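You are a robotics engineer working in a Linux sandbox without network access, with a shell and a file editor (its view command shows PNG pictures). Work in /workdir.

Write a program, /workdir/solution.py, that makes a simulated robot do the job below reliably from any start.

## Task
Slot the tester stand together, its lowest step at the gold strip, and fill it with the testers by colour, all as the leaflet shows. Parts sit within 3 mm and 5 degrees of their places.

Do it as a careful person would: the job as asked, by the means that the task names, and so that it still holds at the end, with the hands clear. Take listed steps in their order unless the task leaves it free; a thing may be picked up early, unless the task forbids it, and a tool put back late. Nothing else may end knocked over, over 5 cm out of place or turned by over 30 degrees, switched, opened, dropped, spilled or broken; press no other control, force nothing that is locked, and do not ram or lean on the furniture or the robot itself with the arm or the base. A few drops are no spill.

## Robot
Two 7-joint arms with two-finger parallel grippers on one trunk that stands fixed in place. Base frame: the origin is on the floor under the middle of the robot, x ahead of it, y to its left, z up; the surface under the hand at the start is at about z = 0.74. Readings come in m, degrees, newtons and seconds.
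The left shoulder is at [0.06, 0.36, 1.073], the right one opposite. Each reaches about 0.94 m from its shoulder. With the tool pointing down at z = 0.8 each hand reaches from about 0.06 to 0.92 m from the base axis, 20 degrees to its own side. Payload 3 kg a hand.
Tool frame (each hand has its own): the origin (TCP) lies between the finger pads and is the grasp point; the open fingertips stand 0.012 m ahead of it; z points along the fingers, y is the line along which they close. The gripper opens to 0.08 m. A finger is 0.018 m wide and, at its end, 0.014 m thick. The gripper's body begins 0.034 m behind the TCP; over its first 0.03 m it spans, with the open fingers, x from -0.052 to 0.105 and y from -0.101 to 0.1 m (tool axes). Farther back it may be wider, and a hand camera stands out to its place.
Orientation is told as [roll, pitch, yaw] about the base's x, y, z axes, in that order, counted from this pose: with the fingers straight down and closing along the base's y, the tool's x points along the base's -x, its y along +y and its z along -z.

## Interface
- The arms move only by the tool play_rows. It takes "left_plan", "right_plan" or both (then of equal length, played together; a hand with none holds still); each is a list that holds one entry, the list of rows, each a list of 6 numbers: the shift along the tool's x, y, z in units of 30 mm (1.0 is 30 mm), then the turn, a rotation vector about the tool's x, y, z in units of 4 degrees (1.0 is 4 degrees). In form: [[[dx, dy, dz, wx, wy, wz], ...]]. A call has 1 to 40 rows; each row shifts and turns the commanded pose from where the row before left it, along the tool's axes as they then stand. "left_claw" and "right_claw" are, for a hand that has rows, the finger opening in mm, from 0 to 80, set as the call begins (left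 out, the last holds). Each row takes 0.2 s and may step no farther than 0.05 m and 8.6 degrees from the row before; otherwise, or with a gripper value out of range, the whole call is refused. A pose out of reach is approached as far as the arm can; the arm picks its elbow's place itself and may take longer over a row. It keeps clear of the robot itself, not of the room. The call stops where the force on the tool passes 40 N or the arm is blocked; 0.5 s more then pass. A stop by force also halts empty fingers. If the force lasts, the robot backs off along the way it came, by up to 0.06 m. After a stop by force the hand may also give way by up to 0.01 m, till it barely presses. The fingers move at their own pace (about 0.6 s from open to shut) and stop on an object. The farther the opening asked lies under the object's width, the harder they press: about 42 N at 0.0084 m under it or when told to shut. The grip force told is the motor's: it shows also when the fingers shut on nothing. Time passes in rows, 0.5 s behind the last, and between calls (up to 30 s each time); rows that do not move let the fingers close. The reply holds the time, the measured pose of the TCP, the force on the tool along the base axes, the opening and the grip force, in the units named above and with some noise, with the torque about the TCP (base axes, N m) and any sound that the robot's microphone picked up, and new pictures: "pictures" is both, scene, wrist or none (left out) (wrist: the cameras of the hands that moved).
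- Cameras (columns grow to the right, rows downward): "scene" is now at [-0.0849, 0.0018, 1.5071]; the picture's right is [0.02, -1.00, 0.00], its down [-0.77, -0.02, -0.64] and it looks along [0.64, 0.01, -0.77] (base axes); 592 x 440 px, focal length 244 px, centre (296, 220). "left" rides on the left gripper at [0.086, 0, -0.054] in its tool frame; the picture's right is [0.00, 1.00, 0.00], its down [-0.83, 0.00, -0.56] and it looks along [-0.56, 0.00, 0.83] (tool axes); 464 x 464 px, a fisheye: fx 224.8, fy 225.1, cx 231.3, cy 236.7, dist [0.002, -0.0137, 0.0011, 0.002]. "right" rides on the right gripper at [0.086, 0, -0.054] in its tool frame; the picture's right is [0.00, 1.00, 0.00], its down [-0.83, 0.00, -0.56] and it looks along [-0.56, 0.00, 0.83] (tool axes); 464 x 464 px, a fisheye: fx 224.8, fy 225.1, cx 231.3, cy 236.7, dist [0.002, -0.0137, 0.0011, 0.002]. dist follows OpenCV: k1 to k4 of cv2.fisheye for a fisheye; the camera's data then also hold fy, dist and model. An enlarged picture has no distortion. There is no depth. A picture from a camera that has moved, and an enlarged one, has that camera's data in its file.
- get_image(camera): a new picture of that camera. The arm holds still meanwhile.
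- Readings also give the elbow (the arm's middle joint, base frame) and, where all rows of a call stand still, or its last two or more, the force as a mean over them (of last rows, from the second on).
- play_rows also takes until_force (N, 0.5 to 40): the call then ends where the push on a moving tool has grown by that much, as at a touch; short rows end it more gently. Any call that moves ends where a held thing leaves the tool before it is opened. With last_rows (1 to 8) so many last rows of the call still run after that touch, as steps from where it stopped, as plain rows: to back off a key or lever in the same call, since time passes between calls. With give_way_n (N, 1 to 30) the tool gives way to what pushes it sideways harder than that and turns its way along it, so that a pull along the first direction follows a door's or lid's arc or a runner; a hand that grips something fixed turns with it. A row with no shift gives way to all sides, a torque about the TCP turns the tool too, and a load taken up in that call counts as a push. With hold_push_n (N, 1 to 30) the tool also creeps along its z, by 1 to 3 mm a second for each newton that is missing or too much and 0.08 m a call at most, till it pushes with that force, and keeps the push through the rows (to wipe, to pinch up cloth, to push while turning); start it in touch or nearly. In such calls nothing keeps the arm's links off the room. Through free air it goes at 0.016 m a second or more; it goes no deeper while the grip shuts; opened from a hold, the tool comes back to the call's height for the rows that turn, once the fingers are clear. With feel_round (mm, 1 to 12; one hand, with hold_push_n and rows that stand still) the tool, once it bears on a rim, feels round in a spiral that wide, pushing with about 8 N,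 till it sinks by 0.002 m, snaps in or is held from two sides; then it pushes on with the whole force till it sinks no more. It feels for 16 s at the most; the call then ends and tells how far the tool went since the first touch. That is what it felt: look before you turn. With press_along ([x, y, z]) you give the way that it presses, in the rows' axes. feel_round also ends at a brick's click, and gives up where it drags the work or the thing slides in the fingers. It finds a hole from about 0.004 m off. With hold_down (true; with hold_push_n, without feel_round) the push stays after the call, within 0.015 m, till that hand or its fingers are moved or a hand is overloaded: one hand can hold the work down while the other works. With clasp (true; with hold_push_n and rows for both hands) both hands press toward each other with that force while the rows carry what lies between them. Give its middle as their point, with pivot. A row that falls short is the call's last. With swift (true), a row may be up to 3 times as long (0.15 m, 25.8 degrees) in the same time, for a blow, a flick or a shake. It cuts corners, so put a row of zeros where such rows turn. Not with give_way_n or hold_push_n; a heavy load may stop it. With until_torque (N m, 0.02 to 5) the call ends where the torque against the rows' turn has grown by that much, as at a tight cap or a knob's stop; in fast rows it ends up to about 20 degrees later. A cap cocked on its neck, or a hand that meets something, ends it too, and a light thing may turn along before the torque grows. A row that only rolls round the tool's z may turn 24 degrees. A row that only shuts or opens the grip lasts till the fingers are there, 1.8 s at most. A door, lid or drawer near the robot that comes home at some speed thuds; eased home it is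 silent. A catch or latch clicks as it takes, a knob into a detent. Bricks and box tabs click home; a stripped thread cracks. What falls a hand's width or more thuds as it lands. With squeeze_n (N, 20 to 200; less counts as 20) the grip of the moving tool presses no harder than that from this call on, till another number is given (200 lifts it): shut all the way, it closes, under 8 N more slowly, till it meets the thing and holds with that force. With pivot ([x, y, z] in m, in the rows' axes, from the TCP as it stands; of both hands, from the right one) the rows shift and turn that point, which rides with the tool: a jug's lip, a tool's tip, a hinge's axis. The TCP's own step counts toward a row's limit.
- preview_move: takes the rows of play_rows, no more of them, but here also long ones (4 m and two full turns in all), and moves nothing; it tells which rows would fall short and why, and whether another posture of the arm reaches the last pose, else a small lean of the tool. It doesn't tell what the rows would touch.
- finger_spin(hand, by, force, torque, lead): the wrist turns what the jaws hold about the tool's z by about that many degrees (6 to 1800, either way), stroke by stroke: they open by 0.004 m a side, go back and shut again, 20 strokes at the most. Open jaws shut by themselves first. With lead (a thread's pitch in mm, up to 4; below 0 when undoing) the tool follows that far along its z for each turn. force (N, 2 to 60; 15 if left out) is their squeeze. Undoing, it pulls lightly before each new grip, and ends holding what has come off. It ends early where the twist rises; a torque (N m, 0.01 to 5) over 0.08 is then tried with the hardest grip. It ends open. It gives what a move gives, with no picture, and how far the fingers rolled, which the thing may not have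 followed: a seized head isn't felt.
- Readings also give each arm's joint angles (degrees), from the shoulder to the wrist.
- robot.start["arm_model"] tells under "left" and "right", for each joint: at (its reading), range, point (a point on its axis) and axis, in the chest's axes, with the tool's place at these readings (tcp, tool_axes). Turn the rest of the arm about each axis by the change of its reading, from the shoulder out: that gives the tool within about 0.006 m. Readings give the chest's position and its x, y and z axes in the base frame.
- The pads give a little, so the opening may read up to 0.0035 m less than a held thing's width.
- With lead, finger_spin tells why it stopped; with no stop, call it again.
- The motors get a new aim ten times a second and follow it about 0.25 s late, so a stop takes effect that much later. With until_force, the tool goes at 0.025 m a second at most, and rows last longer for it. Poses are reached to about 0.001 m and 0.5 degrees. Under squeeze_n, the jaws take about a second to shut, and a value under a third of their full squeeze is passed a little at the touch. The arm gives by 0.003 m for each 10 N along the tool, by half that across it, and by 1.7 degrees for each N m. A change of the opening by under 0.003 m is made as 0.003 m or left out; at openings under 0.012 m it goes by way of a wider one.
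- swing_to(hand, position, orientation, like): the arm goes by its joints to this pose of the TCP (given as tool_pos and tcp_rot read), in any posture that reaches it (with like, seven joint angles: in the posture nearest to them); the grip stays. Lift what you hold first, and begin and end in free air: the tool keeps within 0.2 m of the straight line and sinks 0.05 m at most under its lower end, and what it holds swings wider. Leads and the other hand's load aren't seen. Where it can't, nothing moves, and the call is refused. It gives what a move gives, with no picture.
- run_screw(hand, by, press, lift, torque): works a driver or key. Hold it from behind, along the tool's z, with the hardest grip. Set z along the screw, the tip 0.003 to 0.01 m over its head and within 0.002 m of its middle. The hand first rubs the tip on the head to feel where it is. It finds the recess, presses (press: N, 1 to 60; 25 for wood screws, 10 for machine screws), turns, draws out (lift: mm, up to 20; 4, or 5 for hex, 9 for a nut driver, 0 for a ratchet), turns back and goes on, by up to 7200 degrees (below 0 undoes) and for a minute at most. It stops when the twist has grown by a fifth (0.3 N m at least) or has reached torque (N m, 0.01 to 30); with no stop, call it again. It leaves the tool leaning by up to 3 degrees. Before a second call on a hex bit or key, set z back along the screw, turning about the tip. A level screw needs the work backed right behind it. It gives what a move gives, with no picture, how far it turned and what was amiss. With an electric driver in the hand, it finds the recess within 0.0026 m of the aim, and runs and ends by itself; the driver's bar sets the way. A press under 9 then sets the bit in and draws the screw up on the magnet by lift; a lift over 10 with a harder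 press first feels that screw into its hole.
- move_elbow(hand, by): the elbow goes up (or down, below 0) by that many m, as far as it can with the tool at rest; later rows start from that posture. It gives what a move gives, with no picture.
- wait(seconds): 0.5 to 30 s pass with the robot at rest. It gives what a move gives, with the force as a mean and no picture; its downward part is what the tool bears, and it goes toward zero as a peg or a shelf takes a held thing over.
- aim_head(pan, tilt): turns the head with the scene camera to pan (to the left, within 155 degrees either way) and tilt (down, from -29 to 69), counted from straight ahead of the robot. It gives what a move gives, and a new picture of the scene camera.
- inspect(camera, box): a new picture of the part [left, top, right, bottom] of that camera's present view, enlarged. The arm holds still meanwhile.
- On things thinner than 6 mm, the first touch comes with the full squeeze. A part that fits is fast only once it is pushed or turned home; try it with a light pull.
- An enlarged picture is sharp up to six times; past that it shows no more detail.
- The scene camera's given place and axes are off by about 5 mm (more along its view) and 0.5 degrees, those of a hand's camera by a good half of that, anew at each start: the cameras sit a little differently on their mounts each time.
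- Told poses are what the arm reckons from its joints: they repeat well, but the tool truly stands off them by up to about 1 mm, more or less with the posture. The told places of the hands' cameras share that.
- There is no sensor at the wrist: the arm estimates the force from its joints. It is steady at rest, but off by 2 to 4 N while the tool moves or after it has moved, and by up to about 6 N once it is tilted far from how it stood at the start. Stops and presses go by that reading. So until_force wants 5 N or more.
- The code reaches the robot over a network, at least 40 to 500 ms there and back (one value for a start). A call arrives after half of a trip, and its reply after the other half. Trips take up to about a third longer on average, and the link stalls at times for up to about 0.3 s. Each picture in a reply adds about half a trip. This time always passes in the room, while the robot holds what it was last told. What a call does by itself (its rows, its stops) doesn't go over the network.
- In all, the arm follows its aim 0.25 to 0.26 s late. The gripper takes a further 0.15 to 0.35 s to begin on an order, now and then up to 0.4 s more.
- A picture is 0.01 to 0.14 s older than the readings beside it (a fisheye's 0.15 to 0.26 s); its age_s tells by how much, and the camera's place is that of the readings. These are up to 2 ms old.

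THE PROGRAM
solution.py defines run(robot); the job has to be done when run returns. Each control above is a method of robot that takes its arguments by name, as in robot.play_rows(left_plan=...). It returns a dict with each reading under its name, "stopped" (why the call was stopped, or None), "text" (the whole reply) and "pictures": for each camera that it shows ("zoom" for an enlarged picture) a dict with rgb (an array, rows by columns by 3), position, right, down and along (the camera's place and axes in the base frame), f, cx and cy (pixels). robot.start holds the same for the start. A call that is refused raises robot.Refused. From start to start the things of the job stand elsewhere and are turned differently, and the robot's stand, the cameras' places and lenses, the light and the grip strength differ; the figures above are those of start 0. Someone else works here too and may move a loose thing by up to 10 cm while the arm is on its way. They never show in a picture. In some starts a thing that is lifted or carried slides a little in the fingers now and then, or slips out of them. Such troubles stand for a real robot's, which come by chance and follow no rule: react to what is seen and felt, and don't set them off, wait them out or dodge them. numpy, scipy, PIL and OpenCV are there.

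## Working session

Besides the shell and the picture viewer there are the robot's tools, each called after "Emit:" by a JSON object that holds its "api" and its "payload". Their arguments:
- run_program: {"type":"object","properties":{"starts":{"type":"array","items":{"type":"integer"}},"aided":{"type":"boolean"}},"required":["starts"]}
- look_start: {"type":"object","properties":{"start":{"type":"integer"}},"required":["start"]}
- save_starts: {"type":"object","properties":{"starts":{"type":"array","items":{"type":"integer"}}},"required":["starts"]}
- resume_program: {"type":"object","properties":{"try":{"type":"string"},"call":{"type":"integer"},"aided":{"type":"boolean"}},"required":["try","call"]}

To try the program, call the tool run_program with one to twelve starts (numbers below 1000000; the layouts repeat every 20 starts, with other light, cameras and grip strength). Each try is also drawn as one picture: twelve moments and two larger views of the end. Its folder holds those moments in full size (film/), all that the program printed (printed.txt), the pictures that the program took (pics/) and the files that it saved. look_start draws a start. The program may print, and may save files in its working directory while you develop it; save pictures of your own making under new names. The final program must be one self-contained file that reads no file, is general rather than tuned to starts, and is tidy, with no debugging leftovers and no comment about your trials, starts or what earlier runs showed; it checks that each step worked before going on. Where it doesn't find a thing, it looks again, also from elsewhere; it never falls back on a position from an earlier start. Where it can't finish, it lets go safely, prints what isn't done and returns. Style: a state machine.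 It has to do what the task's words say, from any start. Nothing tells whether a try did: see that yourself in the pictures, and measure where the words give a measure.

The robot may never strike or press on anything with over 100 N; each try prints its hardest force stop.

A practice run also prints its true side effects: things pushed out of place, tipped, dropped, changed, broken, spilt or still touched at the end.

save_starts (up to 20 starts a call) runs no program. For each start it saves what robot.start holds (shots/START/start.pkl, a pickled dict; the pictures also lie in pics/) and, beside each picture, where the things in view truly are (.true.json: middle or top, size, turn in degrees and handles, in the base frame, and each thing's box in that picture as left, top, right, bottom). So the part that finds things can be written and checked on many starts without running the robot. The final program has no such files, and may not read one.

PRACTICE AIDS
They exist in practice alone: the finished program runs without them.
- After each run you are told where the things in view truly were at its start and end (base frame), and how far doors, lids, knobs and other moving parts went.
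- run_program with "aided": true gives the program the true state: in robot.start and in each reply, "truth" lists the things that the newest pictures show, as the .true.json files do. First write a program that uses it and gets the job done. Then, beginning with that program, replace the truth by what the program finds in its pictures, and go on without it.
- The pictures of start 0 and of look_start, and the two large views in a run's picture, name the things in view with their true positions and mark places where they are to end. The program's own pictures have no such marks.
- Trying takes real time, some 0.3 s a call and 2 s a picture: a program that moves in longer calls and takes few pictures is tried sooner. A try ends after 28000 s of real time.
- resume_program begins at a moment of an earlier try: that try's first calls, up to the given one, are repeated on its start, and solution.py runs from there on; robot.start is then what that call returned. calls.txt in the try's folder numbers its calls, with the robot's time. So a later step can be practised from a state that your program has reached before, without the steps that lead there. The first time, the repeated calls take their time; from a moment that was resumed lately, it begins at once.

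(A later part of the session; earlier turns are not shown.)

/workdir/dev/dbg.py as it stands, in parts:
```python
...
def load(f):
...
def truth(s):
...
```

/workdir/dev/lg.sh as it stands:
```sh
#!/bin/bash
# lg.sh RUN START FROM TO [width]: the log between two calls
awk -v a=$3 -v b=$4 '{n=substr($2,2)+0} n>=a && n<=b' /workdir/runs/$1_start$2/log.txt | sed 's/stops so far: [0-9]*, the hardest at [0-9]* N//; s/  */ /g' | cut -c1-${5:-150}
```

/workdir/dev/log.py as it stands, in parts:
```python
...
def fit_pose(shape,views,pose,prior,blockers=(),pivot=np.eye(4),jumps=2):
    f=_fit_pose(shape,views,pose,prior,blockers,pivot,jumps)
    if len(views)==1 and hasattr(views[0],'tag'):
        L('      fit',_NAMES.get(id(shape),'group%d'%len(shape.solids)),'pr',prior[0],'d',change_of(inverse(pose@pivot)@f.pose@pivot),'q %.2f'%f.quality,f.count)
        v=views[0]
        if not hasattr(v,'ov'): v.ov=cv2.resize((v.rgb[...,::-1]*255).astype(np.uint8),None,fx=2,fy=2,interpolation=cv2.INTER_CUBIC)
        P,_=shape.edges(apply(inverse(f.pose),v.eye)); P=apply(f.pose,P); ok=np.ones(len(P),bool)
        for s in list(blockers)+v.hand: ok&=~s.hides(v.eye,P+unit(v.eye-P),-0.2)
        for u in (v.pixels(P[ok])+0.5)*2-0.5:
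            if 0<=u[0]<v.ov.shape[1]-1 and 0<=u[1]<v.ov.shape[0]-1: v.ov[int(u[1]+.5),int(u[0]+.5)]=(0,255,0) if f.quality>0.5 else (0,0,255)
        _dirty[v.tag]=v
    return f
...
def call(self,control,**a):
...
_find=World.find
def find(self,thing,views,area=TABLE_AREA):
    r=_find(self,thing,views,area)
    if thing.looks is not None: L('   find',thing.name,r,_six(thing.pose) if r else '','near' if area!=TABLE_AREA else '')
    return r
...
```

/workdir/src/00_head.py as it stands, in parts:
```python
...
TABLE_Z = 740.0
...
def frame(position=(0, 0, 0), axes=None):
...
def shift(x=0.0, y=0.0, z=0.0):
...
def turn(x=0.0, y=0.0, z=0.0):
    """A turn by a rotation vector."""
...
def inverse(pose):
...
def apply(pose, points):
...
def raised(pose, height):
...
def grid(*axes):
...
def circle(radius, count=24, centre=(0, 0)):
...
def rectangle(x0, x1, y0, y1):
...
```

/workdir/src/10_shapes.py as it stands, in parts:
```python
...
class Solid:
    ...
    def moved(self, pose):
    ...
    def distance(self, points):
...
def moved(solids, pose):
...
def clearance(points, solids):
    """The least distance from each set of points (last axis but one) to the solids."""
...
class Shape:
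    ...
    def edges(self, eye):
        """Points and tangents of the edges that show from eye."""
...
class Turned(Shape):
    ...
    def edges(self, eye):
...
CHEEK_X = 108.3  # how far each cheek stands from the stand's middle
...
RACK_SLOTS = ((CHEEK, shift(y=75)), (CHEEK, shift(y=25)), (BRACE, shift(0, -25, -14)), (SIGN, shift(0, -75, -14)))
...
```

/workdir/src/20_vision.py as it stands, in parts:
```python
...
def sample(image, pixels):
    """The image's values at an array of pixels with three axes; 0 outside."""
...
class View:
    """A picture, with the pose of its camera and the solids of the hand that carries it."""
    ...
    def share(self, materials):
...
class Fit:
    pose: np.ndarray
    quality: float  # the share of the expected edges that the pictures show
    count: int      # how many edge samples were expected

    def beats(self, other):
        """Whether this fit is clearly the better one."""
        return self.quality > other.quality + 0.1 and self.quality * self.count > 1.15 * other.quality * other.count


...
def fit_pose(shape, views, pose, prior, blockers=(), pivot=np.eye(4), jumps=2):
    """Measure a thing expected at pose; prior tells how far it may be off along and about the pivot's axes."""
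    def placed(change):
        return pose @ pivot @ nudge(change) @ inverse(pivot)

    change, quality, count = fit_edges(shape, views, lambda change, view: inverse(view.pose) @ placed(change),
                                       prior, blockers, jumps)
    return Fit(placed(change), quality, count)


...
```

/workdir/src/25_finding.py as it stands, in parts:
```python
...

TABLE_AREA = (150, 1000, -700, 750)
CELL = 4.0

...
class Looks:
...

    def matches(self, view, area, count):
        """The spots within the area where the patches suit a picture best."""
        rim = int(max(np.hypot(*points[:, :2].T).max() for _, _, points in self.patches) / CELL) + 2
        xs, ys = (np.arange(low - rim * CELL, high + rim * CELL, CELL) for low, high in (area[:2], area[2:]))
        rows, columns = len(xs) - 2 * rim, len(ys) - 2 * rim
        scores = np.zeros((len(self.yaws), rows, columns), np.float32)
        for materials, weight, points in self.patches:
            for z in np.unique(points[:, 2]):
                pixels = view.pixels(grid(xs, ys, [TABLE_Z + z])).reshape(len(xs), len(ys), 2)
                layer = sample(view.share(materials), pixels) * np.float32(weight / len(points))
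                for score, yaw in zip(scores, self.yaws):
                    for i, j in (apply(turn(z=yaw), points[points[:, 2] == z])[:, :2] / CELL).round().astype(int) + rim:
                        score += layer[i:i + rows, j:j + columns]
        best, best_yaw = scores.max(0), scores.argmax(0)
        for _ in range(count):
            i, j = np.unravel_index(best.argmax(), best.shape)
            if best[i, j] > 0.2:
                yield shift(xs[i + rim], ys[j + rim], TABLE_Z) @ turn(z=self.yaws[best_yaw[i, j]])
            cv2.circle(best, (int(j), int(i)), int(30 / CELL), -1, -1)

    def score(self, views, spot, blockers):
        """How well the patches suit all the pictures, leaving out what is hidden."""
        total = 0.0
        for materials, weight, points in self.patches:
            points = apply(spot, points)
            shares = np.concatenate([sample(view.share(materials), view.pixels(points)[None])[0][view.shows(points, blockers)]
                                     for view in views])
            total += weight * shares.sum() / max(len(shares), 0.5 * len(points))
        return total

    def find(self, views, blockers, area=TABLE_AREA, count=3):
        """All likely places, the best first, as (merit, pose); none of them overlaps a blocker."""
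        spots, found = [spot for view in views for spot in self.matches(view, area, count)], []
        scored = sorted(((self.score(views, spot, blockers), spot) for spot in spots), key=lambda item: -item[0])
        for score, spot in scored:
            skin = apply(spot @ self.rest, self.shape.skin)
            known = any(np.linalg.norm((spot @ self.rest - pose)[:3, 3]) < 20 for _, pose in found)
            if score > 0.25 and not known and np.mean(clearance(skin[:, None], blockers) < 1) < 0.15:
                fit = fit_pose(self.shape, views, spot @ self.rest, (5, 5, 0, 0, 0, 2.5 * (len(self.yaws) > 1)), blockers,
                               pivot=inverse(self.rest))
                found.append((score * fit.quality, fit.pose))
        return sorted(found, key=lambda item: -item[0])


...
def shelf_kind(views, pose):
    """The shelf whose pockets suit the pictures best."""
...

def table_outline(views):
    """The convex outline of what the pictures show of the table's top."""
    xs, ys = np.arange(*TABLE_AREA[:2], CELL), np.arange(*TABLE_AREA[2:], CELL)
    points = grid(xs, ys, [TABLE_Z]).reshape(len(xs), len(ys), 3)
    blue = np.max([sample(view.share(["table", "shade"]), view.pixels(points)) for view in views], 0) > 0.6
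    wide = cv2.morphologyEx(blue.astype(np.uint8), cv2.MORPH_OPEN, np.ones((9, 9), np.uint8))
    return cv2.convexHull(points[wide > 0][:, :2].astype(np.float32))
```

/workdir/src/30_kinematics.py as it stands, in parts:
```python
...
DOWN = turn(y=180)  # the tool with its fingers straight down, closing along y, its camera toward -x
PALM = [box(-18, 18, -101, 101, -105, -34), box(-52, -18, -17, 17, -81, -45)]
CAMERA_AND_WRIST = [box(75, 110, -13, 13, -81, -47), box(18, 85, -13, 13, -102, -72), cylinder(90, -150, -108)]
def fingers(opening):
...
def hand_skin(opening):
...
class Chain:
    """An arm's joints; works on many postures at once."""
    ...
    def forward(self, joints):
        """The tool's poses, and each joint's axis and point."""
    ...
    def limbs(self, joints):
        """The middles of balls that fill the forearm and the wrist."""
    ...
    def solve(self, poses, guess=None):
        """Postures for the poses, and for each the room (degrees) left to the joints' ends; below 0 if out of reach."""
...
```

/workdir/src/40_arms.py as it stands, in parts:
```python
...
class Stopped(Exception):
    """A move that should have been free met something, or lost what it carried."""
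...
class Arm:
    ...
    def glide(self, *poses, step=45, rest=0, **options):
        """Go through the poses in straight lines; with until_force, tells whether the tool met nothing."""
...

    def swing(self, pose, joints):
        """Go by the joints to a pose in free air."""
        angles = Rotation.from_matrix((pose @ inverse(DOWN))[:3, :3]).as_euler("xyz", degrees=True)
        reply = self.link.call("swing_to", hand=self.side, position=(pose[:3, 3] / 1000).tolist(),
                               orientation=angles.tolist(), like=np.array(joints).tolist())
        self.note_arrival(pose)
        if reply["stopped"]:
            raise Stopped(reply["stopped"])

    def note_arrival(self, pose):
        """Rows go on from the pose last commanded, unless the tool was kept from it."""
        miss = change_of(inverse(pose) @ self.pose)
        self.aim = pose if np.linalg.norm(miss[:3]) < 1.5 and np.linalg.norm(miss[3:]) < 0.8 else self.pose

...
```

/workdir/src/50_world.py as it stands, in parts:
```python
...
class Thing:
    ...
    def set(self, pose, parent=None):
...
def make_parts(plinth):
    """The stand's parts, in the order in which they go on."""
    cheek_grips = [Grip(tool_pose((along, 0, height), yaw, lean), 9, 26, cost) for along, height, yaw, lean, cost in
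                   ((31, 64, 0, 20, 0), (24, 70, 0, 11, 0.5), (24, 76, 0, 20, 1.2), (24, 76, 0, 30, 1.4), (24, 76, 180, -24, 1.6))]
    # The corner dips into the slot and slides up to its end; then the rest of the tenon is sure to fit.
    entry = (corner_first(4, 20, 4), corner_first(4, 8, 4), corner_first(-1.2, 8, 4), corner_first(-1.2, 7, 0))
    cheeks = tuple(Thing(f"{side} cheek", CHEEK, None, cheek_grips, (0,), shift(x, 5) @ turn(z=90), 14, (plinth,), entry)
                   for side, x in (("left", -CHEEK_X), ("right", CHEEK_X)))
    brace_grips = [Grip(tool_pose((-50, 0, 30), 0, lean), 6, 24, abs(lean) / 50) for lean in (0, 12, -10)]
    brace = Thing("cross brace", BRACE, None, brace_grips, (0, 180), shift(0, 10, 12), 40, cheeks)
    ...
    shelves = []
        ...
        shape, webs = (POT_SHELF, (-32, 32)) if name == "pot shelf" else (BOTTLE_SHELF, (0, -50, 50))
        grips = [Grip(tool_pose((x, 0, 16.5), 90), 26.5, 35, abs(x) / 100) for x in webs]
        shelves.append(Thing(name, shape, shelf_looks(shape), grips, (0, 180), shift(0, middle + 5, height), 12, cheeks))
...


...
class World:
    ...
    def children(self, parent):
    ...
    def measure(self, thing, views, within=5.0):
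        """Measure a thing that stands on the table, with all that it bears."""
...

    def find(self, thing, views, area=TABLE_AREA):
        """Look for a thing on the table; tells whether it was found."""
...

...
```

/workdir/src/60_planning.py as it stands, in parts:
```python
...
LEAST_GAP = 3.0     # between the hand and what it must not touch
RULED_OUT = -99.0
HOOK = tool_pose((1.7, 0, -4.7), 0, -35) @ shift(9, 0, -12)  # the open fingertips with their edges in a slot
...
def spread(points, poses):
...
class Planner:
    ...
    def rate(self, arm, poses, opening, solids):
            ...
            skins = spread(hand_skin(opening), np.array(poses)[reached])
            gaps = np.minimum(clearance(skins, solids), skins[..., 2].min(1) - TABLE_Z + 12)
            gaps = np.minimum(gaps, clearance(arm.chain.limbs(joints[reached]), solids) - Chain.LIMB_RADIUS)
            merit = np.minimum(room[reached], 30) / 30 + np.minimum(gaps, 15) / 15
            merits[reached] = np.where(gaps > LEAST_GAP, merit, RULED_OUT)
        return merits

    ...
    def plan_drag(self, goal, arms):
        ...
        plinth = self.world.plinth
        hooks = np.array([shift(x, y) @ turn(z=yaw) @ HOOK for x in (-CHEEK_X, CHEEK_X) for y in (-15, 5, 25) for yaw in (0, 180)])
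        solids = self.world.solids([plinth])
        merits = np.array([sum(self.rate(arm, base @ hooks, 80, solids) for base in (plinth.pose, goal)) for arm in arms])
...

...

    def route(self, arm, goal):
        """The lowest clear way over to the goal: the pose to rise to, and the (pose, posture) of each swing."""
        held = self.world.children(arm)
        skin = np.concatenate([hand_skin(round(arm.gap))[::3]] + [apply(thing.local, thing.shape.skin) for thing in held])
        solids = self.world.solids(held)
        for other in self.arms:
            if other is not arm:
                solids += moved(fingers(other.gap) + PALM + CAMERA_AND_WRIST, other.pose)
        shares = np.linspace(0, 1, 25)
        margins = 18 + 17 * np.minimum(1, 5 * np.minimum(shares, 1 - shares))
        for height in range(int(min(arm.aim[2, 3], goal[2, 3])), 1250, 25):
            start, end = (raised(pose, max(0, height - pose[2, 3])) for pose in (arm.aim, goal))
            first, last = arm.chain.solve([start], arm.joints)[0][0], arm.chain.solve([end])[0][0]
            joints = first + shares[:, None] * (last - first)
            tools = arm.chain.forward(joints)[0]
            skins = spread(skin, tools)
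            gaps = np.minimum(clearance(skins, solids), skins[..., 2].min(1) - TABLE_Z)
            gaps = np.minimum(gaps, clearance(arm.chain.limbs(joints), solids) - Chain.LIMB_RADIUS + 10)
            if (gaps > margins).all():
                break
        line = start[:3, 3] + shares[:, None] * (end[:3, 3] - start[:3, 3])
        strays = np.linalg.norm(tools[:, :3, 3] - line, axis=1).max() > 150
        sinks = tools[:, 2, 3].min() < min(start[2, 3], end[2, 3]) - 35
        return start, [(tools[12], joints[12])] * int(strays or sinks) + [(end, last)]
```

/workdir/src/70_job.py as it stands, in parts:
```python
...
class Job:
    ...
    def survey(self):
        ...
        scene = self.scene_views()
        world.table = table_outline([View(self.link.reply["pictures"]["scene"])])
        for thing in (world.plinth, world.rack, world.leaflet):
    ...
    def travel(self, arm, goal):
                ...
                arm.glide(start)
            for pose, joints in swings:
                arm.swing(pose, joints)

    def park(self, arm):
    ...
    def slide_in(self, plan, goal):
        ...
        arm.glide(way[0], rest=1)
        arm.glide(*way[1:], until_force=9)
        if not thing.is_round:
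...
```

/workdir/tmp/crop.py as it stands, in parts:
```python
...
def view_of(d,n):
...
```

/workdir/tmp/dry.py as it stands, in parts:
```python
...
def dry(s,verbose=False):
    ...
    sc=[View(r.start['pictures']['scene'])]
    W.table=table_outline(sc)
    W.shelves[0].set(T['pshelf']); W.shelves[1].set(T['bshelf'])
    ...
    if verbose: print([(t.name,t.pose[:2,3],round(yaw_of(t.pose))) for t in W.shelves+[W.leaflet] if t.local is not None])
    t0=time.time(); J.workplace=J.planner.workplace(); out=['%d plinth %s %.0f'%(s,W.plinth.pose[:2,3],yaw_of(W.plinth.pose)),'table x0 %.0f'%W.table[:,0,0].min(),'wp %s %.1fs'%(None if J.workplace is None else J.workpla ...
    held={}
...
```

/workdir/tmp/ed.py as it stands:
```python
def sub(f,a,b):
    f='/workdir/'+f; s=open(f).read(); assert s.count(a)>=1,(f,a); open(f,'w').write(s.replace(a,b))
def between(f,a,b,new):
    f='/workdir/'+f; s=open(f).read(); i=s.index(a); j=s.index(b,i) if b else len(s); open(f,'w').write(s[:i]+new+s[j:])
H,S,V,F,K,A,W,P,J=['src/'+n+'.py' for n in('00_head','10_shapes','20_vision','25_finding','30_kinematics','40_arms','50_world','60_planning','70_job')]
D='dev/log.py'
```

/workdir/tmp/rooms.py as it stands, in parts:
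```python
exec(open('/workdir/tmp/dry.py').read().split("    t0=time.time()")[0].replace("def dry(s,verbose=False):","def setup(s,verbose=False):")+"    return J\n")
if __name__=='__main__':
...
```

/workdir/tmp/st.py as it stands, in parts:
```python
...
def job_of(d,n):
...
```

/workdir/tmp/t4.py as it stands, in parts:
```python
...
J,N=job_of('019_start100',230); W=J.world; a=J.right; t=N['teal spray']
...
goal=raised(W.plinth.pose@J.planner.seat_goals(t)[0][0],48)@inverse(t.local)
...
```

```bash
cd /workdir; grep -E "find black|STATE (failed|search|take black)" runs/019_start107/log.txt | cut -c1-120; dev/lg.sh 019 107 292 294 120; echo; dev/lg.sh 019 108 357 363 120 | grep -v "pr 5.0 d \[.\?0\.\|choose"; echo;  dev/lg.sh 019 111 343 348 120| grep -v "pr 5.0 d \[.\?0\.\|choose"; echo; dev/lg.sh 019 104 319 323 120| grep -v "pr 5.0 d \[.\?0\.\|choose"
```

```text
 42.8 #20    find black spray False  
 56.3 #22    find black spray False  
 61.8 #25    find black spray False  
 68.0 #28    find black spray False  
 75.4 #31    find black spray False  
 83.2 #34    find black spray False  
 90.6 #37    find black spray True [ 407.3 -114.9  740.     0. ] 
292.8 #148 STATE failed pot shelf
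295.6 #150 STATE failed pot shelf
323.8 #166 STATE failed pot shelf
337.8 #176 STATE failed pot shelf
533.3 #287 STATE take black spray left turn 345 grip [0] seating True
545.8 #293    find black spray False  near
545.8 #293 STATE failed black spray
545.8 #293 STATE search
553.8 #298    find black spray False  
558.9 #300    find black spray False  
564.3 #303    find black spray False  
571.1 #306    find black spray False  
577.7 #309    find black spray False  
584.5 #312    find black spray True [408.  160.8 740.    0. ] 
584.5 #312 STATE take black spray right turn 30 grip [0] seating True
589.0 #314    find black spray False  near
589.0 #314 STATE failed black spray
589.0 #314 STATE search
595.6 #319    find black spray False  
600.7 #321    find black spray True [ 410.9 -564.4  740.     0. ] 
600.7 #321 STATE take black spray right turn 105 grip [0] seating True
607.2 #323    find black spray False  near
607.2 #323 STATE failed black spray
607.2 #323 STATE search
612.8 #327    find black spray True [528.2 -46.7 740.    0. ] 
612.8 #327 STATE take black spray left turn 15 grip [0] seating True
544.5 #292 swing l 0 [ 407.4 -114.8 859.8] [ 0. -20.1 -14.8] F [-1.1 0.3 0.4] gap 34.6 
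545.8 #293 play_ l 3 {'left_claw': 31.5} [ 407.7 -114.5 859.9] [ -0.1 -20. -14.8] F [-1.2 0.1 0.4] gap 31.6 
545.8 #293 LOOK left 293
545.8 #293 fit SPRAY pr 5.0 d [-11.2 8.8 -0. -0. -0. -0. ] q 0.10 162
545.8 #293 fit SPRAY pr 5 d [ 8.5 1.8 0. -0. 0. 0. ] q 0.18 162
545.8 #293 fit SPRAY pr 5 d [-3.6 0.2 0. -0. 0. -0. ] q 0.26 161
545.8 #293 fit SPRAY pr 5 d [-7.2 -3.6 -0. -0. 0. -0. ] q 0.20 162
545.8 #293 find black spray False near
545.8 #293 fit DROPPER pr 5.0 d [ 2. 2.2 0. -0. -0. 0. ] q 0.71 182
545.8 #293 fit DROPPER pr 5.0 d [ 1.2 2.4 0. 0. 0. -0. ] q 0.77 182
545.8 #293 fit POT pr 5.0 d [ 1.6 -0.3 -0. 0. -0. 0. ] q 1.00 77
545.8 #293 STATE failed black spray
545.8 #293 STATE choose
545.8 #293 STATE search
545.8 #293 STATE look_for 
549.6 #294 swing l 0 [ 577.5 318.9 1020. ] [11.5 -8.6 -3.8] F [-0.6 0.7 0.4] gap 31.6 

690.9 #357 play_ l 1 {'until_force': 10} [ 349.7 -245.6 771.7] [ -0.1 -19.8 -14.9] F [ 1.2 -0.2 1.8] gap 52.6 
692.6 #358 play_ l 1 {'left_claw': 0.0} [ 349.6 -245.7 770.7] [ -0.1 -19.9 -14.9] F [ 2. -1.6 0.9] gap 0.0 
694.2 #359 play_ l 1 {'left_claw': 52.5} [ 349.6 -245.7 770.7] [ -0.1 -19.9 -14.9] F [ 1.9 -1.6 0.9] gap 52.3 
695.3 #360 play_ l 2 [ 348.2 -245.5 859.1] [ -0.1 -19.8 -15. ] F [ 1.7 -0.5 0.4] gap 52.3 
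695.3 #360 STATE failed green pot
695.3 #360 STATE take green pot left turn 300 grip [0] seating True
698.2 #361 swing l 0 [ 349.5 -246. 860. ] [ -0.1 -20. -59.9] F [ 0.8 -0.1 0. ] gap 52.3 
699.5 #362 play_ l 3 {'left_claw': 52.5} [ 349.5 -246. 860. ] [ -0.1 -20. -59.9] F [ 0.9 -0.2 0. ] gap 52.3 
699.5 #362 LOOK left 362
699.5 #362 fit POT pr 5.0 d [ 3.6 -4.3 0. 0. 0. -0. ] q 0.06 114
699.5 #362 fit POT pr 5 d [ 7.7 -5.7 -0. 0. -0. 0. ] q 0.83 114
699.5 #362 fit POT pr 5 d [-1.3 -4.1 0. 0. 0. 0. ] q 0.13 112
699.5 #362 fit POT pr 5 d [-1.3 0.9 0. -0. 0. -0. ] q 0.34 114
699.5 #362 find green pot True [ 386.8 -329.5 740. 0. ] near
699.5 #362 STATE failed green pot
699.5 #362 STATE take green pot left turn 255 grip [0] seating True
702.9 #363 swing l 0 [ 386.8 -329.3 860. ] [ 0.1 -19.8 -104.9] F [3. 0.4 0.4] gap 52.3 

630.2 #343 play_ r 5 [503.4 76.1 876.2] [ -0.1 -19.6 10.5] F [-0.6 -1.3 0.1] gap 47.3 
630.2 #343 LOOK right 343
630.2 #343 fit POT pr 1.5 d [-0.3 0.9 0. -0.4 -0. -0. ] q 1.00 72
630.2 #343 SEATED yellow pot True h 0.0
630.2 #343 STATE take green pot right turn 45 grip [0] seating True
632.1 #344 play_ r 2 [502.8 76.2 959.5] [ -0.1 -19.5 10.6] F [-0.4 -2.1 -1.1] gap 47.3 
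636.0 #345 swing r 0 [ 558. -360.1 960.3] [ 0.1 -20. 44.9] F [ 0.6 -1.4 0.5] gap 47.3 
637.6 #346 play_ r 5 {'right_claw': 52.5} [ 558.1 -360.2 859.4] [ 0.1 -19.9 44.9] F [-0.8 -2. -0.2] gap 52.2 
637.6 #346 LOOK right 346
637.6 #346 fit POT pr 5.0 d [ 7.8 -4. 0. -0. 0. -0. ] q 0.06 114
637.6 #346 fit POT pr 5 d [ 0.4 -0.9 -0. 0. 0. 0. ] q 0.86 112
637.6 #346 fit POT pr 5 d [-5.1 -9.7 -0. 0. -0. 0. ] q 0.08 114
637.6 #346 find green pot True [ 540.7 -354.9 740. 0. ] near
637.6 #346 fit group1 pr 5.0 d [-1.1 1.4 0. 0. -0. -0. ] q 0.80 291
637.6 #346 STATE failed green pot
637.6 #346 STATE take green pot right turn 90 grip [0] seating True
640.0 #347 swing r 0 [ 540.8 -355.2 860.3] [ -0.2 -20.2 90.2] F [-0.2 -2.6 1.2] gap 52.2 
641.2 #348 play_ r 3 {'right_claw': 52.5} [ 540.8 -355.1 860.2] [ -0.1 -20.2 89.9] F [-0.3 -2.4 1.4] gap 52.2 
641.2 #348 LOOK right 348

679.0 #319 play_ l 1 [584.5 -96.2 959.4] [ 0.4 -20. 15. ] F [-0.5 -1.5 1.4] gap 26.9 
683.9 #320 swing l 0 [406. 17.5 959.6] [ 0.2 -20.1 -105. ] F [ 0.5 -1.5 0.6] gap 26.9 
685.8 #321 play_ l 5 {'left_claw': 31.5} [405.9 17.5 859.5] [ 0.2 -20.1 -104.9] F [-0.1 -2.2 0.5] gap 32.0 
685.8 #321 LOOK left 321
685.8 #321 fit DROPPER pr 5.0 d [-5.3 -1. -0. 0. 0. 0. ] q 0.07 184
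685.8 #321 fit DROPPER pr 5 d [-3.8 2.1 -0. 0. -0. -0. ] q 0.71 184
685.8 #321 fit DROPPER pr 5 d [-0.7 -2.2 0. 0. -0. 0. ] q 0.12 163
685.8 #321 fit DROPPER pr 5 d [ 1.7 4.4 0. -0. -0. 0. ] q 0.18 160
685.8 #321 find blue dropper True [372.7 98.3 740. -0. ] near
685.8 #321 fit POT pr 5.0 d [-4.3 -6.9 0. 0. 0. -0. ] q 0.79 112
685.8 #321 STATE failed blue dropper
685.8 #321 STATE take blue dropper right turn 15 grip [0] seating True
690.5 #322 swing l 0 [ 359.6 599.9 1129.9] [-0.2 -0.3 0.3] F [-0.8 -0.3 2. ] gap 32.0 
693.0 #323 swing r 0 [ 562.3 -317.3 1015.7] [-13. -8.6 3.1] F [-0.1 0.3 0. ] gap 26.0 
```

```bash
cd /workdir; cat > tmp/err.py <<'E'
exec(open('/workdir/dev/dbg.py').read())
np.set_printoptions(precision=0,suppress=True,linewidth=200)
for d in sorted(glob.glob('/workdir/runs/%s_*'%sys.argv[1])):
    s=int(d.split('start')[1]); T=truth(s); last={}; out=[]
    for f in sorted(glob.glob(d+'/job_*.pkl')):
        st=pickle.load(open(f,'rb'))
        for k,(l,p,_) in st['things'].items():
            if p is not None or k.split()[-1] not in('spray','dropper','pot'): continue
            n=k.split()[0]; pos=None if l is None else l[:2,3]
            if k not in last:
                if pos is None: out.append('%s missing'%n)
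                elif n in T and np.linalg.norm(pos-T[n][:2,3])>7: out.append('%s first off %s'%(n,pos-T[n][:2,3]))
            elif pos is not None and (last[k] is None or np.linalg.norm(pos-last[k])>9): out.append('#%s %s->%s%s'%(f[-7:-4],n,pos,' (true %s)'%T[n][:2,3] if n in T else ''))
            last[k]=pos
    print(s,'; '.join(out))
E
python3 tmp/err.py 019
```

```text
100 #247 teal->[320.   0.]
101 #032 white->[445. 100.] (true [528.  37.])
102 
103 
104 #282 blue->[406.  18.] (true [373.  98.]); #321 blue->[373.  98.] (true [373.  98.])
105 #282 blue->[408. -50.] (true [405. -53.])
106 
107 #312 black->[408. 161.]; #321 black->[ 411. -564.]; #327 black->[528. -47.]
108 #362 green->[ 387. -330.] (true [ 348. -245.])
109 #033 orange->[420. 125.] (true [603.  26.]); #048 teal->[495. 325.]
110 #440 yellow->[404. 257.] (true [327. 270.])
111 #199 green->[ 558. -360.] (true [ 541. -355.]); #346 green->[ 541. -355.] (true [ 541. -355.])
```

```bash
cd /workdir; grep -B3 "find blue dropper True \[ *40" runs/019_start104/log.txt | cut -c1-120; grep -n "STATE take" runs/019_start104/log.txt | sed -n 12,16p | cut -c1-100;  grep -n "STATE take" runs/019_start111/log.txt | sed -n 7,10p| cut -c1-100; grep "fit POT " runs/019_start111/log.txt | head -12 | cut -c1-100; grep -h "find.*near" runs/019_*/log.txt | cut -c7-100 | sort -k3,4 | head -40
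```

```text
571.2 #268       fit DROPPER pr 5.0 d [ 1.   0.9 -0.   0.  -0.   0. ] q 0.72 184
571.2 #268       fit DROPPER pr 5.0 d [ 2.4 -3.7 -0.   0.  -0.   0. ] q 0.69 42
571.2 #268       fit DROPPER pr 5 d [-2.8 -5.3  0.   0.  -0.   0. ] q 0.65 40
571.2 #268    find blue dropper True [406.5  18.1 740.    0. ] near
585:472.4 #223 STATE take teal spray right turn 45 grip [0] seating True
631:515.5 #243 STATE take black spray left turn 0 grip [0] seating True
683:555.0 #262 STATE take brown dropper right turn 0 grip [0] seating True
732:596.8 #282 STATE take red dropper right turn 150 grip [1] seating True
778:636.2 #299 STATE take orange dropper left turn 345 grip [0] seating True
305:249.7 #133 STATE take top shelf left turn 180 grip [0] seating True
380:301.3 #162 STATE take pink spray right turn 90 grip [1] seating True
426:331.2 #179 STATE take purple spray left turn 0 grip [0] seating True
478:368.4 #199 STATE take teal spray left turn 135 grip [0] seating True
114.9 #60       fit POT pr 5.0 d [0. 0. 0. 0. 0. 0.] q 0.00 0
114.9 #60       fit POT pr 5.0 d [ 0.2  2.8 -0.  -0.   0.   0. ] q 0.79 114
133.6 #69       fit POT pr 5.0 d [ 1.4 -2.2 -0.  -0.   0.   0. ] q 0.85 114
255.9 #136       fit POT pr 5.0 d [ 0.2  0.2 -0.   0.  -0.  -0. ] q 0.70 99
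255.9 #136       fit POT pr 5 d [-13.7  -1.8  -0.    0.   -0.    0. ] q 0.70 99
307.2 #165       fit POT pr 5.0 d [ 1.8 -1.6  0.   0.   0.   0. ] q 0.96 25
345.2 #185       fit POT pr 5.0 d [ 1.4  2.3 -0.   0.  -0.   0. ] q 0.98 112
345.2 #185       fit POT pr 5.0 d [-0.2  1.8 -0.   0.  -0.   0. ] q 0.95 85
345.2 #185       fit POT pr 5 d [14.8 -2.1  0.   0.   0.   0. ] q 0.47 91
345.2 #185       fit POT pr 5 d [-1.  -1.7  0.  -0.   0.  -0. ] q 0.67 81
345.2 #185       fit POT pr 5 d [-11.6   6.5  -0.    0.   -0.    0. ] q 0.11 114
415.8 #221       fit POT pr 5.0 d [ 2.4 -1.4  0.  -0.  -0.  -0. ] q 0.84 43
#236    find black spray True [ 353.6 -234.8  740.     0. ] near
#293    find black spray False  near
#314    find black spray False  near
#323    find black spray False  near
#79    find black spray False  near
#268    find blue dropper True [406.5  18.1 740.    0. ] near
#287    find blue dropper True [405.9 -55.3 740.    0. ] near
#321    find blue dropper True [372.7  98.3 740.   -0. ] near
#69    find blue dropper False  near
#130    find brown dropper False  near
#140    find brown dropper False  near
#293    find brown dropper False  near
#181    find green pot True [ 373.5 -278.1  740.     0. ] near
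#185    find green pot True [ 558.3 -360.   740.    -0. ] near
#248    find green pot False  near
#285    find green pot True [ 344.9 -376.2  740.     0. ] near
#346    find green pot True [ 540.7 -354.9  740.     0. ] near
#362    find green pot True [ 386.8 -329.5  740.     0. ] near
#81    find green pot False  near
#174    find orange dropper False  near
#247    find orange dropper False  near
#248    find orange dropper False  near
#303    find orange dropper True [417.7 121.  740.   -0. ] near
#140    find pink spray False  near
#78    find pink spray False  near
#224    find plinth False  near
#100    find pot shelf True [522.3 200.2 740.   -0. ] near
#150    find pot shelf True [774.1 390.6 740.    2.4] near
#141    find red dropper False  near
#250    find red dropper True [ 405.4 -320.9  740.     0. ] near
#78    find red dropper False  near
#111    find teal spray False  near
#115    find teal spray True [553.6 133.3 740.   -0. ] near
#191    find teal spray True [555.6 134.6 740.    0. ] near
#302    find teal spray True [320.2  -0.2 740.    0. ] near
#153    find top shelf True [616.9 265.5 740.    2.7] near
#130    find white pot False  near
#210    find white pot False  near
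#247    find white pot False  near
#259    find white pot False  near
```

```bash
cd /workdir
cat > tmp/e.py <<'E'
exec(open('/workdir/tmp/ed.py').read())
# ---- finding on the table only
between(F,'    def matches(self, view, area, count):','    def score(self','''    def matches(self, view, area, count):
        """The spots within the area, a convex outline, where the patches suit a picture best."""
        rim = int(max(np.hypot(*points[:, :2].T).max() for _, _, points in self.patches) / CELL) + 2
        xs, ys = (np.arange(low - rim * CELL, high + rim * CELL, CELL) for low, high in zip(area.min(0), area.max(0)))
        rows, columns = len(xs) - 2 * rim, len(ys) - 2 * rim
        scores = np.zeros((len(self.yaws), rows, columns), np.float32)
        for materials, weight, points in self.patches:
            for z in np.unique(points[:, 2]):
                pixels = view.pixels(grid(xs, ys, [TABLE_Z + z])).reshape(len(xs), len(ys), 2)
                layer = sample(view.share(materials), pixels) * np.float32(weight / len(points))
                for score, yaw in zip(scores, self.yaws):
                    for i, j in (apply(turn(z=yaw), points[points[:, 2] == z])[:, :2] / CELL).round().astype(int) + rim:
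                        score += layer[i:i + rows, j:j + columns]
        inside = cv2.fillConvexPoly(np.zeros_like(scores[0]), ((area - area.min(0))[:, ::-1] / CELL).astype(np.int32), 1)
        best, best_yaw = scores.max(0) * inside, scores.argmax(0)
        for _ in range(count):
            i, j = np.unravel_index(best.argmax(), best.shape)
            if best[i, j] > 0.2:
                yield shift(xs[i + rim], ys[j + rim], TABLE_Z) @ turn(z=self.yaws[best_yaw[i, j]])
            cv2.circle(best, (int(j), int(i)), int(30 / CELL), -1, -1)

''')
sub(F,"area=TABLE_AREA, count=3","area, count=3")
sub(F,"found.append((score * fit.quality, fit.pose))","found.append((score * fit.quality * min(1, 0.4 + fit.shown), fit.pose))")
between(F,'def table_outline(views):',None,'''def table_outline(view):
    """The convex outline of the table's top; seen at two levels, so that its side faces are left out."""
    xs, ys = np.arange(100, 1100, CELL), np.arange(-850, 850, CELL)
    levels = [grid(xs, ys, [z]).reshape(len(xs), len(ys), 3) for z in (TABLE_Z, TABLE_Z - 30)]
    outlines = []
    for points in levels:
        blue = sample(view.share(["table", "shade"]), view.pixels(points)) > 0.6
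        wide = cv2.morphologyEx(blue.astype(np.uint8), cv2.MORPH_OPEN, np.ones((9, 9), np.uint8))
        outlines.append(cv2.convexHull(points[wide > 0][:, :2].astype(np.float32)))
    return overlap(*outlines)


def overlap(outline, other):
    """The outline of what two convex outlines have in common."""
    corners = cv2.intersectConvexConvex(np.float32(outline), np.float32(other))[1]
    return np.float32(outline) if corners is None else corners[:, 0]
''')
sub(F,"TABLE_AREA = (150, 1000, -700, 750)\n","")
sub(V,'''    count: int      # how many edge samples were expected
''','''    count: int      # how many edge samples were expected
    shown: float = 1.0  # their share of those that would show if nothing hid them
''')
sub(V,"    return Fit(placed(change), quality, count)\n","""    unhidden = max(len(shape.edges(apply(inverse(placed(change)), view.eye))[0]) for view in views)
    return Fit(placed(change), quality, count, count / max(unhidden, 1))
""")
between(W,'    def find(self, thing, views, area=TABLE_AREA):',None,'''    def find(self, thing, views, near=None):
        """Look for a thing on the table, or on its part near a pose; tells whether it was found."""
        if thing.looks is None:
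            return thing.local is not None
        area = self.table if near is None else overlap(self.table, rectangle(-150, 150, -150, 150) + near[:2, 3])
        found = thing.looks.find(views, self.solids([thing] + self.children(thing)), area)
        if thing in self.shelves:
            found = [(merit, pose) for merit, pose in found if shelf_kind(views, pose) is thing.shape]
        if not found or found[0][0] < 0.3:
            return False
        thing.set(found[0][1])
        if thing is self.rack:
            for part, (_, slot) in zip(self.racked, RACK_SLOTS):
                if part.local is None:
                    part.parent, part.local = thing, slot
        return True

    def track(self, thing, view, least_shown=0.0):
        """Follow a thing that stands on the table in a new picture; tells whether the picture shows it."""
        fit = self.measure(thing, [view])
        if fit.count < 25 or fit.shown < least_shown:
            return False
        if fit.quality < 0.6 and not thing.is_round:
            wide = self.measure(thing, [view], within=16)
            fit = wide if wide.beats(fit) else fit
        blockers = self.solids([thing] + self.children(thing))
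        if fit.quality > 0.5 and (not thing.is_round or thing.looks.score([view], fit.pose, blockers) > 0.3):
            thing.set(fit.pose)
            return True
        return self.find(thing, [view], near=thing.pose)

    def track_around(self, point, view, target):
        """Follow the target and what stands near the point; tells whether the picture shows the target."""
        shown = self.track(target, view)
        for thing in self.children(None):
            if thing not in (target, self.leaflet) and np.linalg.norm(thing.pose[:2, 3] - point[:2]) < 200:
                self.track(thing, view, least_shown=0.7 if thing.is_round else 0.3)
        return shown
''')
sub(J,'table_outline([View(self.link.reply["pictures"]["scene"])])','table_outline(View(self.link.reply["pictures"]["scene"]))')
sub(D,"def find(self,thing,views,area=TABLE_AREA):\n    r=_find(self,thing,views,area)","def find(self,thing,views,near=None):\n    r=_find(self,thing,views,near)")
sub(D,"'near' if area!=TABLE_AREA else ''","'near' if near is not None else ''")
sub(D,"'q %.2f'%f.quality,f.count)","'q %.2f'%f.quality,f.count,'%.1f'%f.shown)")
sub('tmp/dry.py',"table_outline(sc)","table_outline(sc[0])")
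sub('tmp/dry.py',"W.table[:,0,0].min()","W.table[:,0].min()")
# ---- shelf grip, insertion force
sub(W,"(x, 0, 16.5)","(x, 0, 17.2)")
sub(J,"arm.glide(*way[1:], until_force=9)","arm.glide(*way[1:], until_force=14 if thing in self.world.shelves else 9)")
# ---- hook at the slot's leading end
sub(P,'''        hooks = np.array([shift(x, y) @ turn(z=yaw) @ HOOK for x in (-CHEEK_X, CHEEK_X) for y in (-15, 5, 25) for yaw in (0, 180)])
''','''        y = 5 + np.copysign(23, (inverse(plinth.pose) @ goal)[1, 3])  # a finger lies against the slot's leading end
        hooks = np.array([shift(x, y) @ turn(z=yaw) @ HOOK for x in (-CHEEK_X, CHEEK_X) for yaw in (0, 180)])
''')
# ---- rating: table, crossing
sub(P,'''            gaps = np.minimum(clearance(skins, solids), skins[..., 2].min(1) - TABLE_Z + 12)
            gaps = np.minimum(gaps, clearance(arm.chain.limbs(joints[reached]), solids) - Chain.LIMB_RADIUS)
            merit = np.minimum(room[reached], 30) / 30 + np.minimum(gaps, 15) / 15
            merits[reached] = np.where(gaps > LEAST_GAP, merit, RULED_OUT)
''','''            gaps = np.minimum(clearance(skins, solids), clearance(arm.chain.limbs(joints[reached]), solids) - Chain.LIMB_RADIUS)
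            across = np.maximum(-np.array(poses)[reached, 1, 3] * np.sign(arm.chain.shoulder[1]) - 80, 0)
            merit = np.minimum(room[reached], 30) / 30 + np.minimum(gaps, 15) / 15 - across / 250
            merits[reached] = np.where((gaps > LEAST_GAP) & (skins[..., 2].min(1) > TABLE_Z + 1), merit, RULED_OUT)
''')
# ---- route
between(P,'    def route(self, arm, goal):',None,'''    def route(self, arm, goal):
        """The lowest clear way over to the goal: the pose to rise to, and for each swing its poses and last posture."""
        held = self.world.children(arm)
        skin = np.concatenate([hand_skin(round(arm.gap))[::3]] + [apply(thing.local, thing.shape.skin) for thing in held])
        solids = self.world.solids(held)
        for other in self.arms:
            if other is not arm:
                solids += moved(fingers(other.gap) + PALM + CAMERA_AND_WRIST, other.pose)
        shares = np.linspace(0, 1, 25)
        best, best_gap = None, -np.inf
        for stations in self.ways(arm, goal):
            joints = np.concatenate([a + shares[:, None] * (b - a) for (_, a), (_, b) in zip(stations, stations[1:])])
            tools = arm.chain.forward(joints)[0]
            skins = spread(skin, tools)
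            gaps = np.minimum(clearance(skins, solids), skins[..., 2].min(1) - TABLE_Z)
            gaps = np.minimum(gaps, clearance(arm.chain.limbs(joints), solids) - Chain.LIMB_RADIUS + 10)
            gap = (gaps - np.interp(np.linspace(0, 1, len(gaps)), (0, 0.2, 0.8, 1), (18, 35, 35, 18))).min()
            if gap > best_gap:
                best, best_gap = (stations, joints, tools), gap
            if gap > 0:
                break
        stations, joints, tools = best
        swings = []
        for first, (end, last) in zip(range(0, len(tools), 25), stations[1:]):
            leg = tools[first:first + 25, :3, 3]
            strays = np.linalg.norm(leg - leg[0] - shares[:, None] * (leg[-1] - leg[0]), axis=1).max() > 150
            if strays or leg[:, 2].min() < min(leg[0, 2], leg[-1, 2]) - 35:
                swings.append((tools[first + 3:first + 13:3], joints[first + 12]))
                first += 12
            swings.append(([*tools[first + 3:first - first % 25 + 24:3], end], last))
        return stations[0][0], swings

    def ways(self, arm, goal):
        """Ever higher ways to the goal, straight or by way of the arm's own side, as lists of (pose, posture)."""
        heights = np.arange(min(arm.aim[2, 3], goal[2, 3]), 1250, 25)
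        columns = []
        for pose, guess in ((arm.aim, arm.joints), (goal, None)):
            poses = [raised(pose, max(0, height - pose[2, 3])) for height in heights]
            joints, room = arm.chain.solve(poses, guess)
            highest = np.maximum.accumulate(np.where(room > 2, np.arange(len(poses)), 0))
            columns.append([(poses[k], joints[k]) for k in highest])
        for height, start, end in zip(heights, *columns):
            yield [start, end]
            if height > 1050:
                hub = frame((420, 0.5 * arm.chain.shoulder[1], height), end[0][:3, :3])
                joints, room = arm.chain.solve([hub], end[1])
                if room[0] > 2:
                    yield [start, (hub, joints[0]), end]
''')
sub(J,'''            for pose, joints in swings:
                arm.swing(pose, joints)
''','''            for poses, joints in swings:
                arm.swing(poses, joints)
''')
between(A,'    def swing(self, pose, joints):','    def note_arrival','''    def swing(self, poses, joints):
        """Go by the joints to the last of the poses, in free air; through them in rows if the robot finds no way."""
        end = poses[-1]
        angles = Rotation.from_matrix((end @ inverse(DOWN))[:3, :3]).as_euler("xyz", degrees=True)
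        try:
            self.link.call("swing_to", hand=self.side, position=(end[:3, 3] / 1000).tolist(),
                           orientation=angles.tolist(), like=np.array(joints).tolist())
            self.note_arrival(end)
        except self.link.robot.Refused:
            self.glide(*poses)
        if self.link.reply["stopped"] or distance(self.pose, end) > 10:
            raise Stopped(self.link.reply["stopped"])

''')
E
python3 tmp/e.py; dev/build.sh dev/log.py; cat >> tmp/t4.py <<'E'
import time; t0=time.time()
s,sw=J.planner.route(a,goal); print(s[:3,3],[(np.array(p)[:,:3,3],j) for p,j in sw],time.time()-t0)
for s in range(0,20,3):
    st=pickle.load(open(f'/workdir/shots/{s}/start.pkl','rb')); o=table_outline(View(st['pictures']['scene'])); print(s,o.min(0),o.max(0),o.dtype)
E
python3 tmp/t4.py | tail -22
```

```text
1835 solution.py
[ 552.6  135.7 1059.4] [(array([[ 559.7,  114.6, 1083.2],
       [ 559.8,   84.6, 1102.3],
       [ 552.6,   47.5, 1115.4],
       [ 538.4,    5. , 1121.5],
       [ 517.4,  -40.8, 1119.6],
       [ 490.2,  -88.1, 1108.9],
       [ 457.4, -135.1, 1089. ],
       [ 420. , -180. , 1059.4]]), array([ 23.1, -29.6,  -2. , 153. ,  21.9,  48.7, -74.7])), (array([[ 448.7, -159.9, 1070.6],
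       [ 476.9, -137.8, 1078.5],
       [ 504.3, -114.1, 1083.3],
       [ 530.5,  -88.9, 1084.7],
       [ 555.3,  -62.6, 1083. ],
       [ 578.5,  -35.5, 1078.1],
       [ 599.7,   -8. , 1070.2],
       [ 618.9,   19.7, 1059.4]]), array([ 29.7,  16.6,   1.7, 102.2,  19.5,  50. , -62.5]))] 0.2099616527557373
0 [ 296. -674.] [1000.  722.] float32
3 [ 296. -622.] [996. 786.] float32
6 [ 284. -706.] [984. 686.] float32
9 [ 392. -586.] [1096.  822.] float32
12 [ 396. -750.] [1096.  682.] float32
15 [ 192. -726.] [884. 666.] float32
18 [ 300. -622.] [1000.  778.] float32
```

```bash
cd /workdir; cat > tmp/t5.py <<'E'
exec(open('/workdir/tmp/crop.py').read().split("if __name__")[0])
import re
ims=[]
for s in (102,105,111):
    d='runs/019_start%d'%s; L=open(d+'/log.txt').read()
    for name in ('white pot','yellow pot','green pot'):
        m=list(re.finditer(r'STATE take %s.*?LOOK \w+ (\d+)'%name,L,re.S))[-1]; n=int(m.group(1))
        v,S,side=view_of(d,n); pose=[p for t,p,_ in S['things'] if t==name][0]
        u=v.pixels(apply(pose,[[0,0,20]]))[0].astype(int)
        ims.append(cv2.resize((v.rgb[u[1]-55:u[1]+55,u[0]-55:u[0]+55,::-1]*255).astype(np.uint8),None,fx=3,fy=3,interpolation=cv2.INTER_CUBIC)[::-1,::-1])
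cv2.imwrite('tmp/m.jpg',np.vstack([np.hstack(ims[k:k+3]) for k in (0,3,6)]))
E
python3 tmp/t5.py
```

```text
(no output)
```

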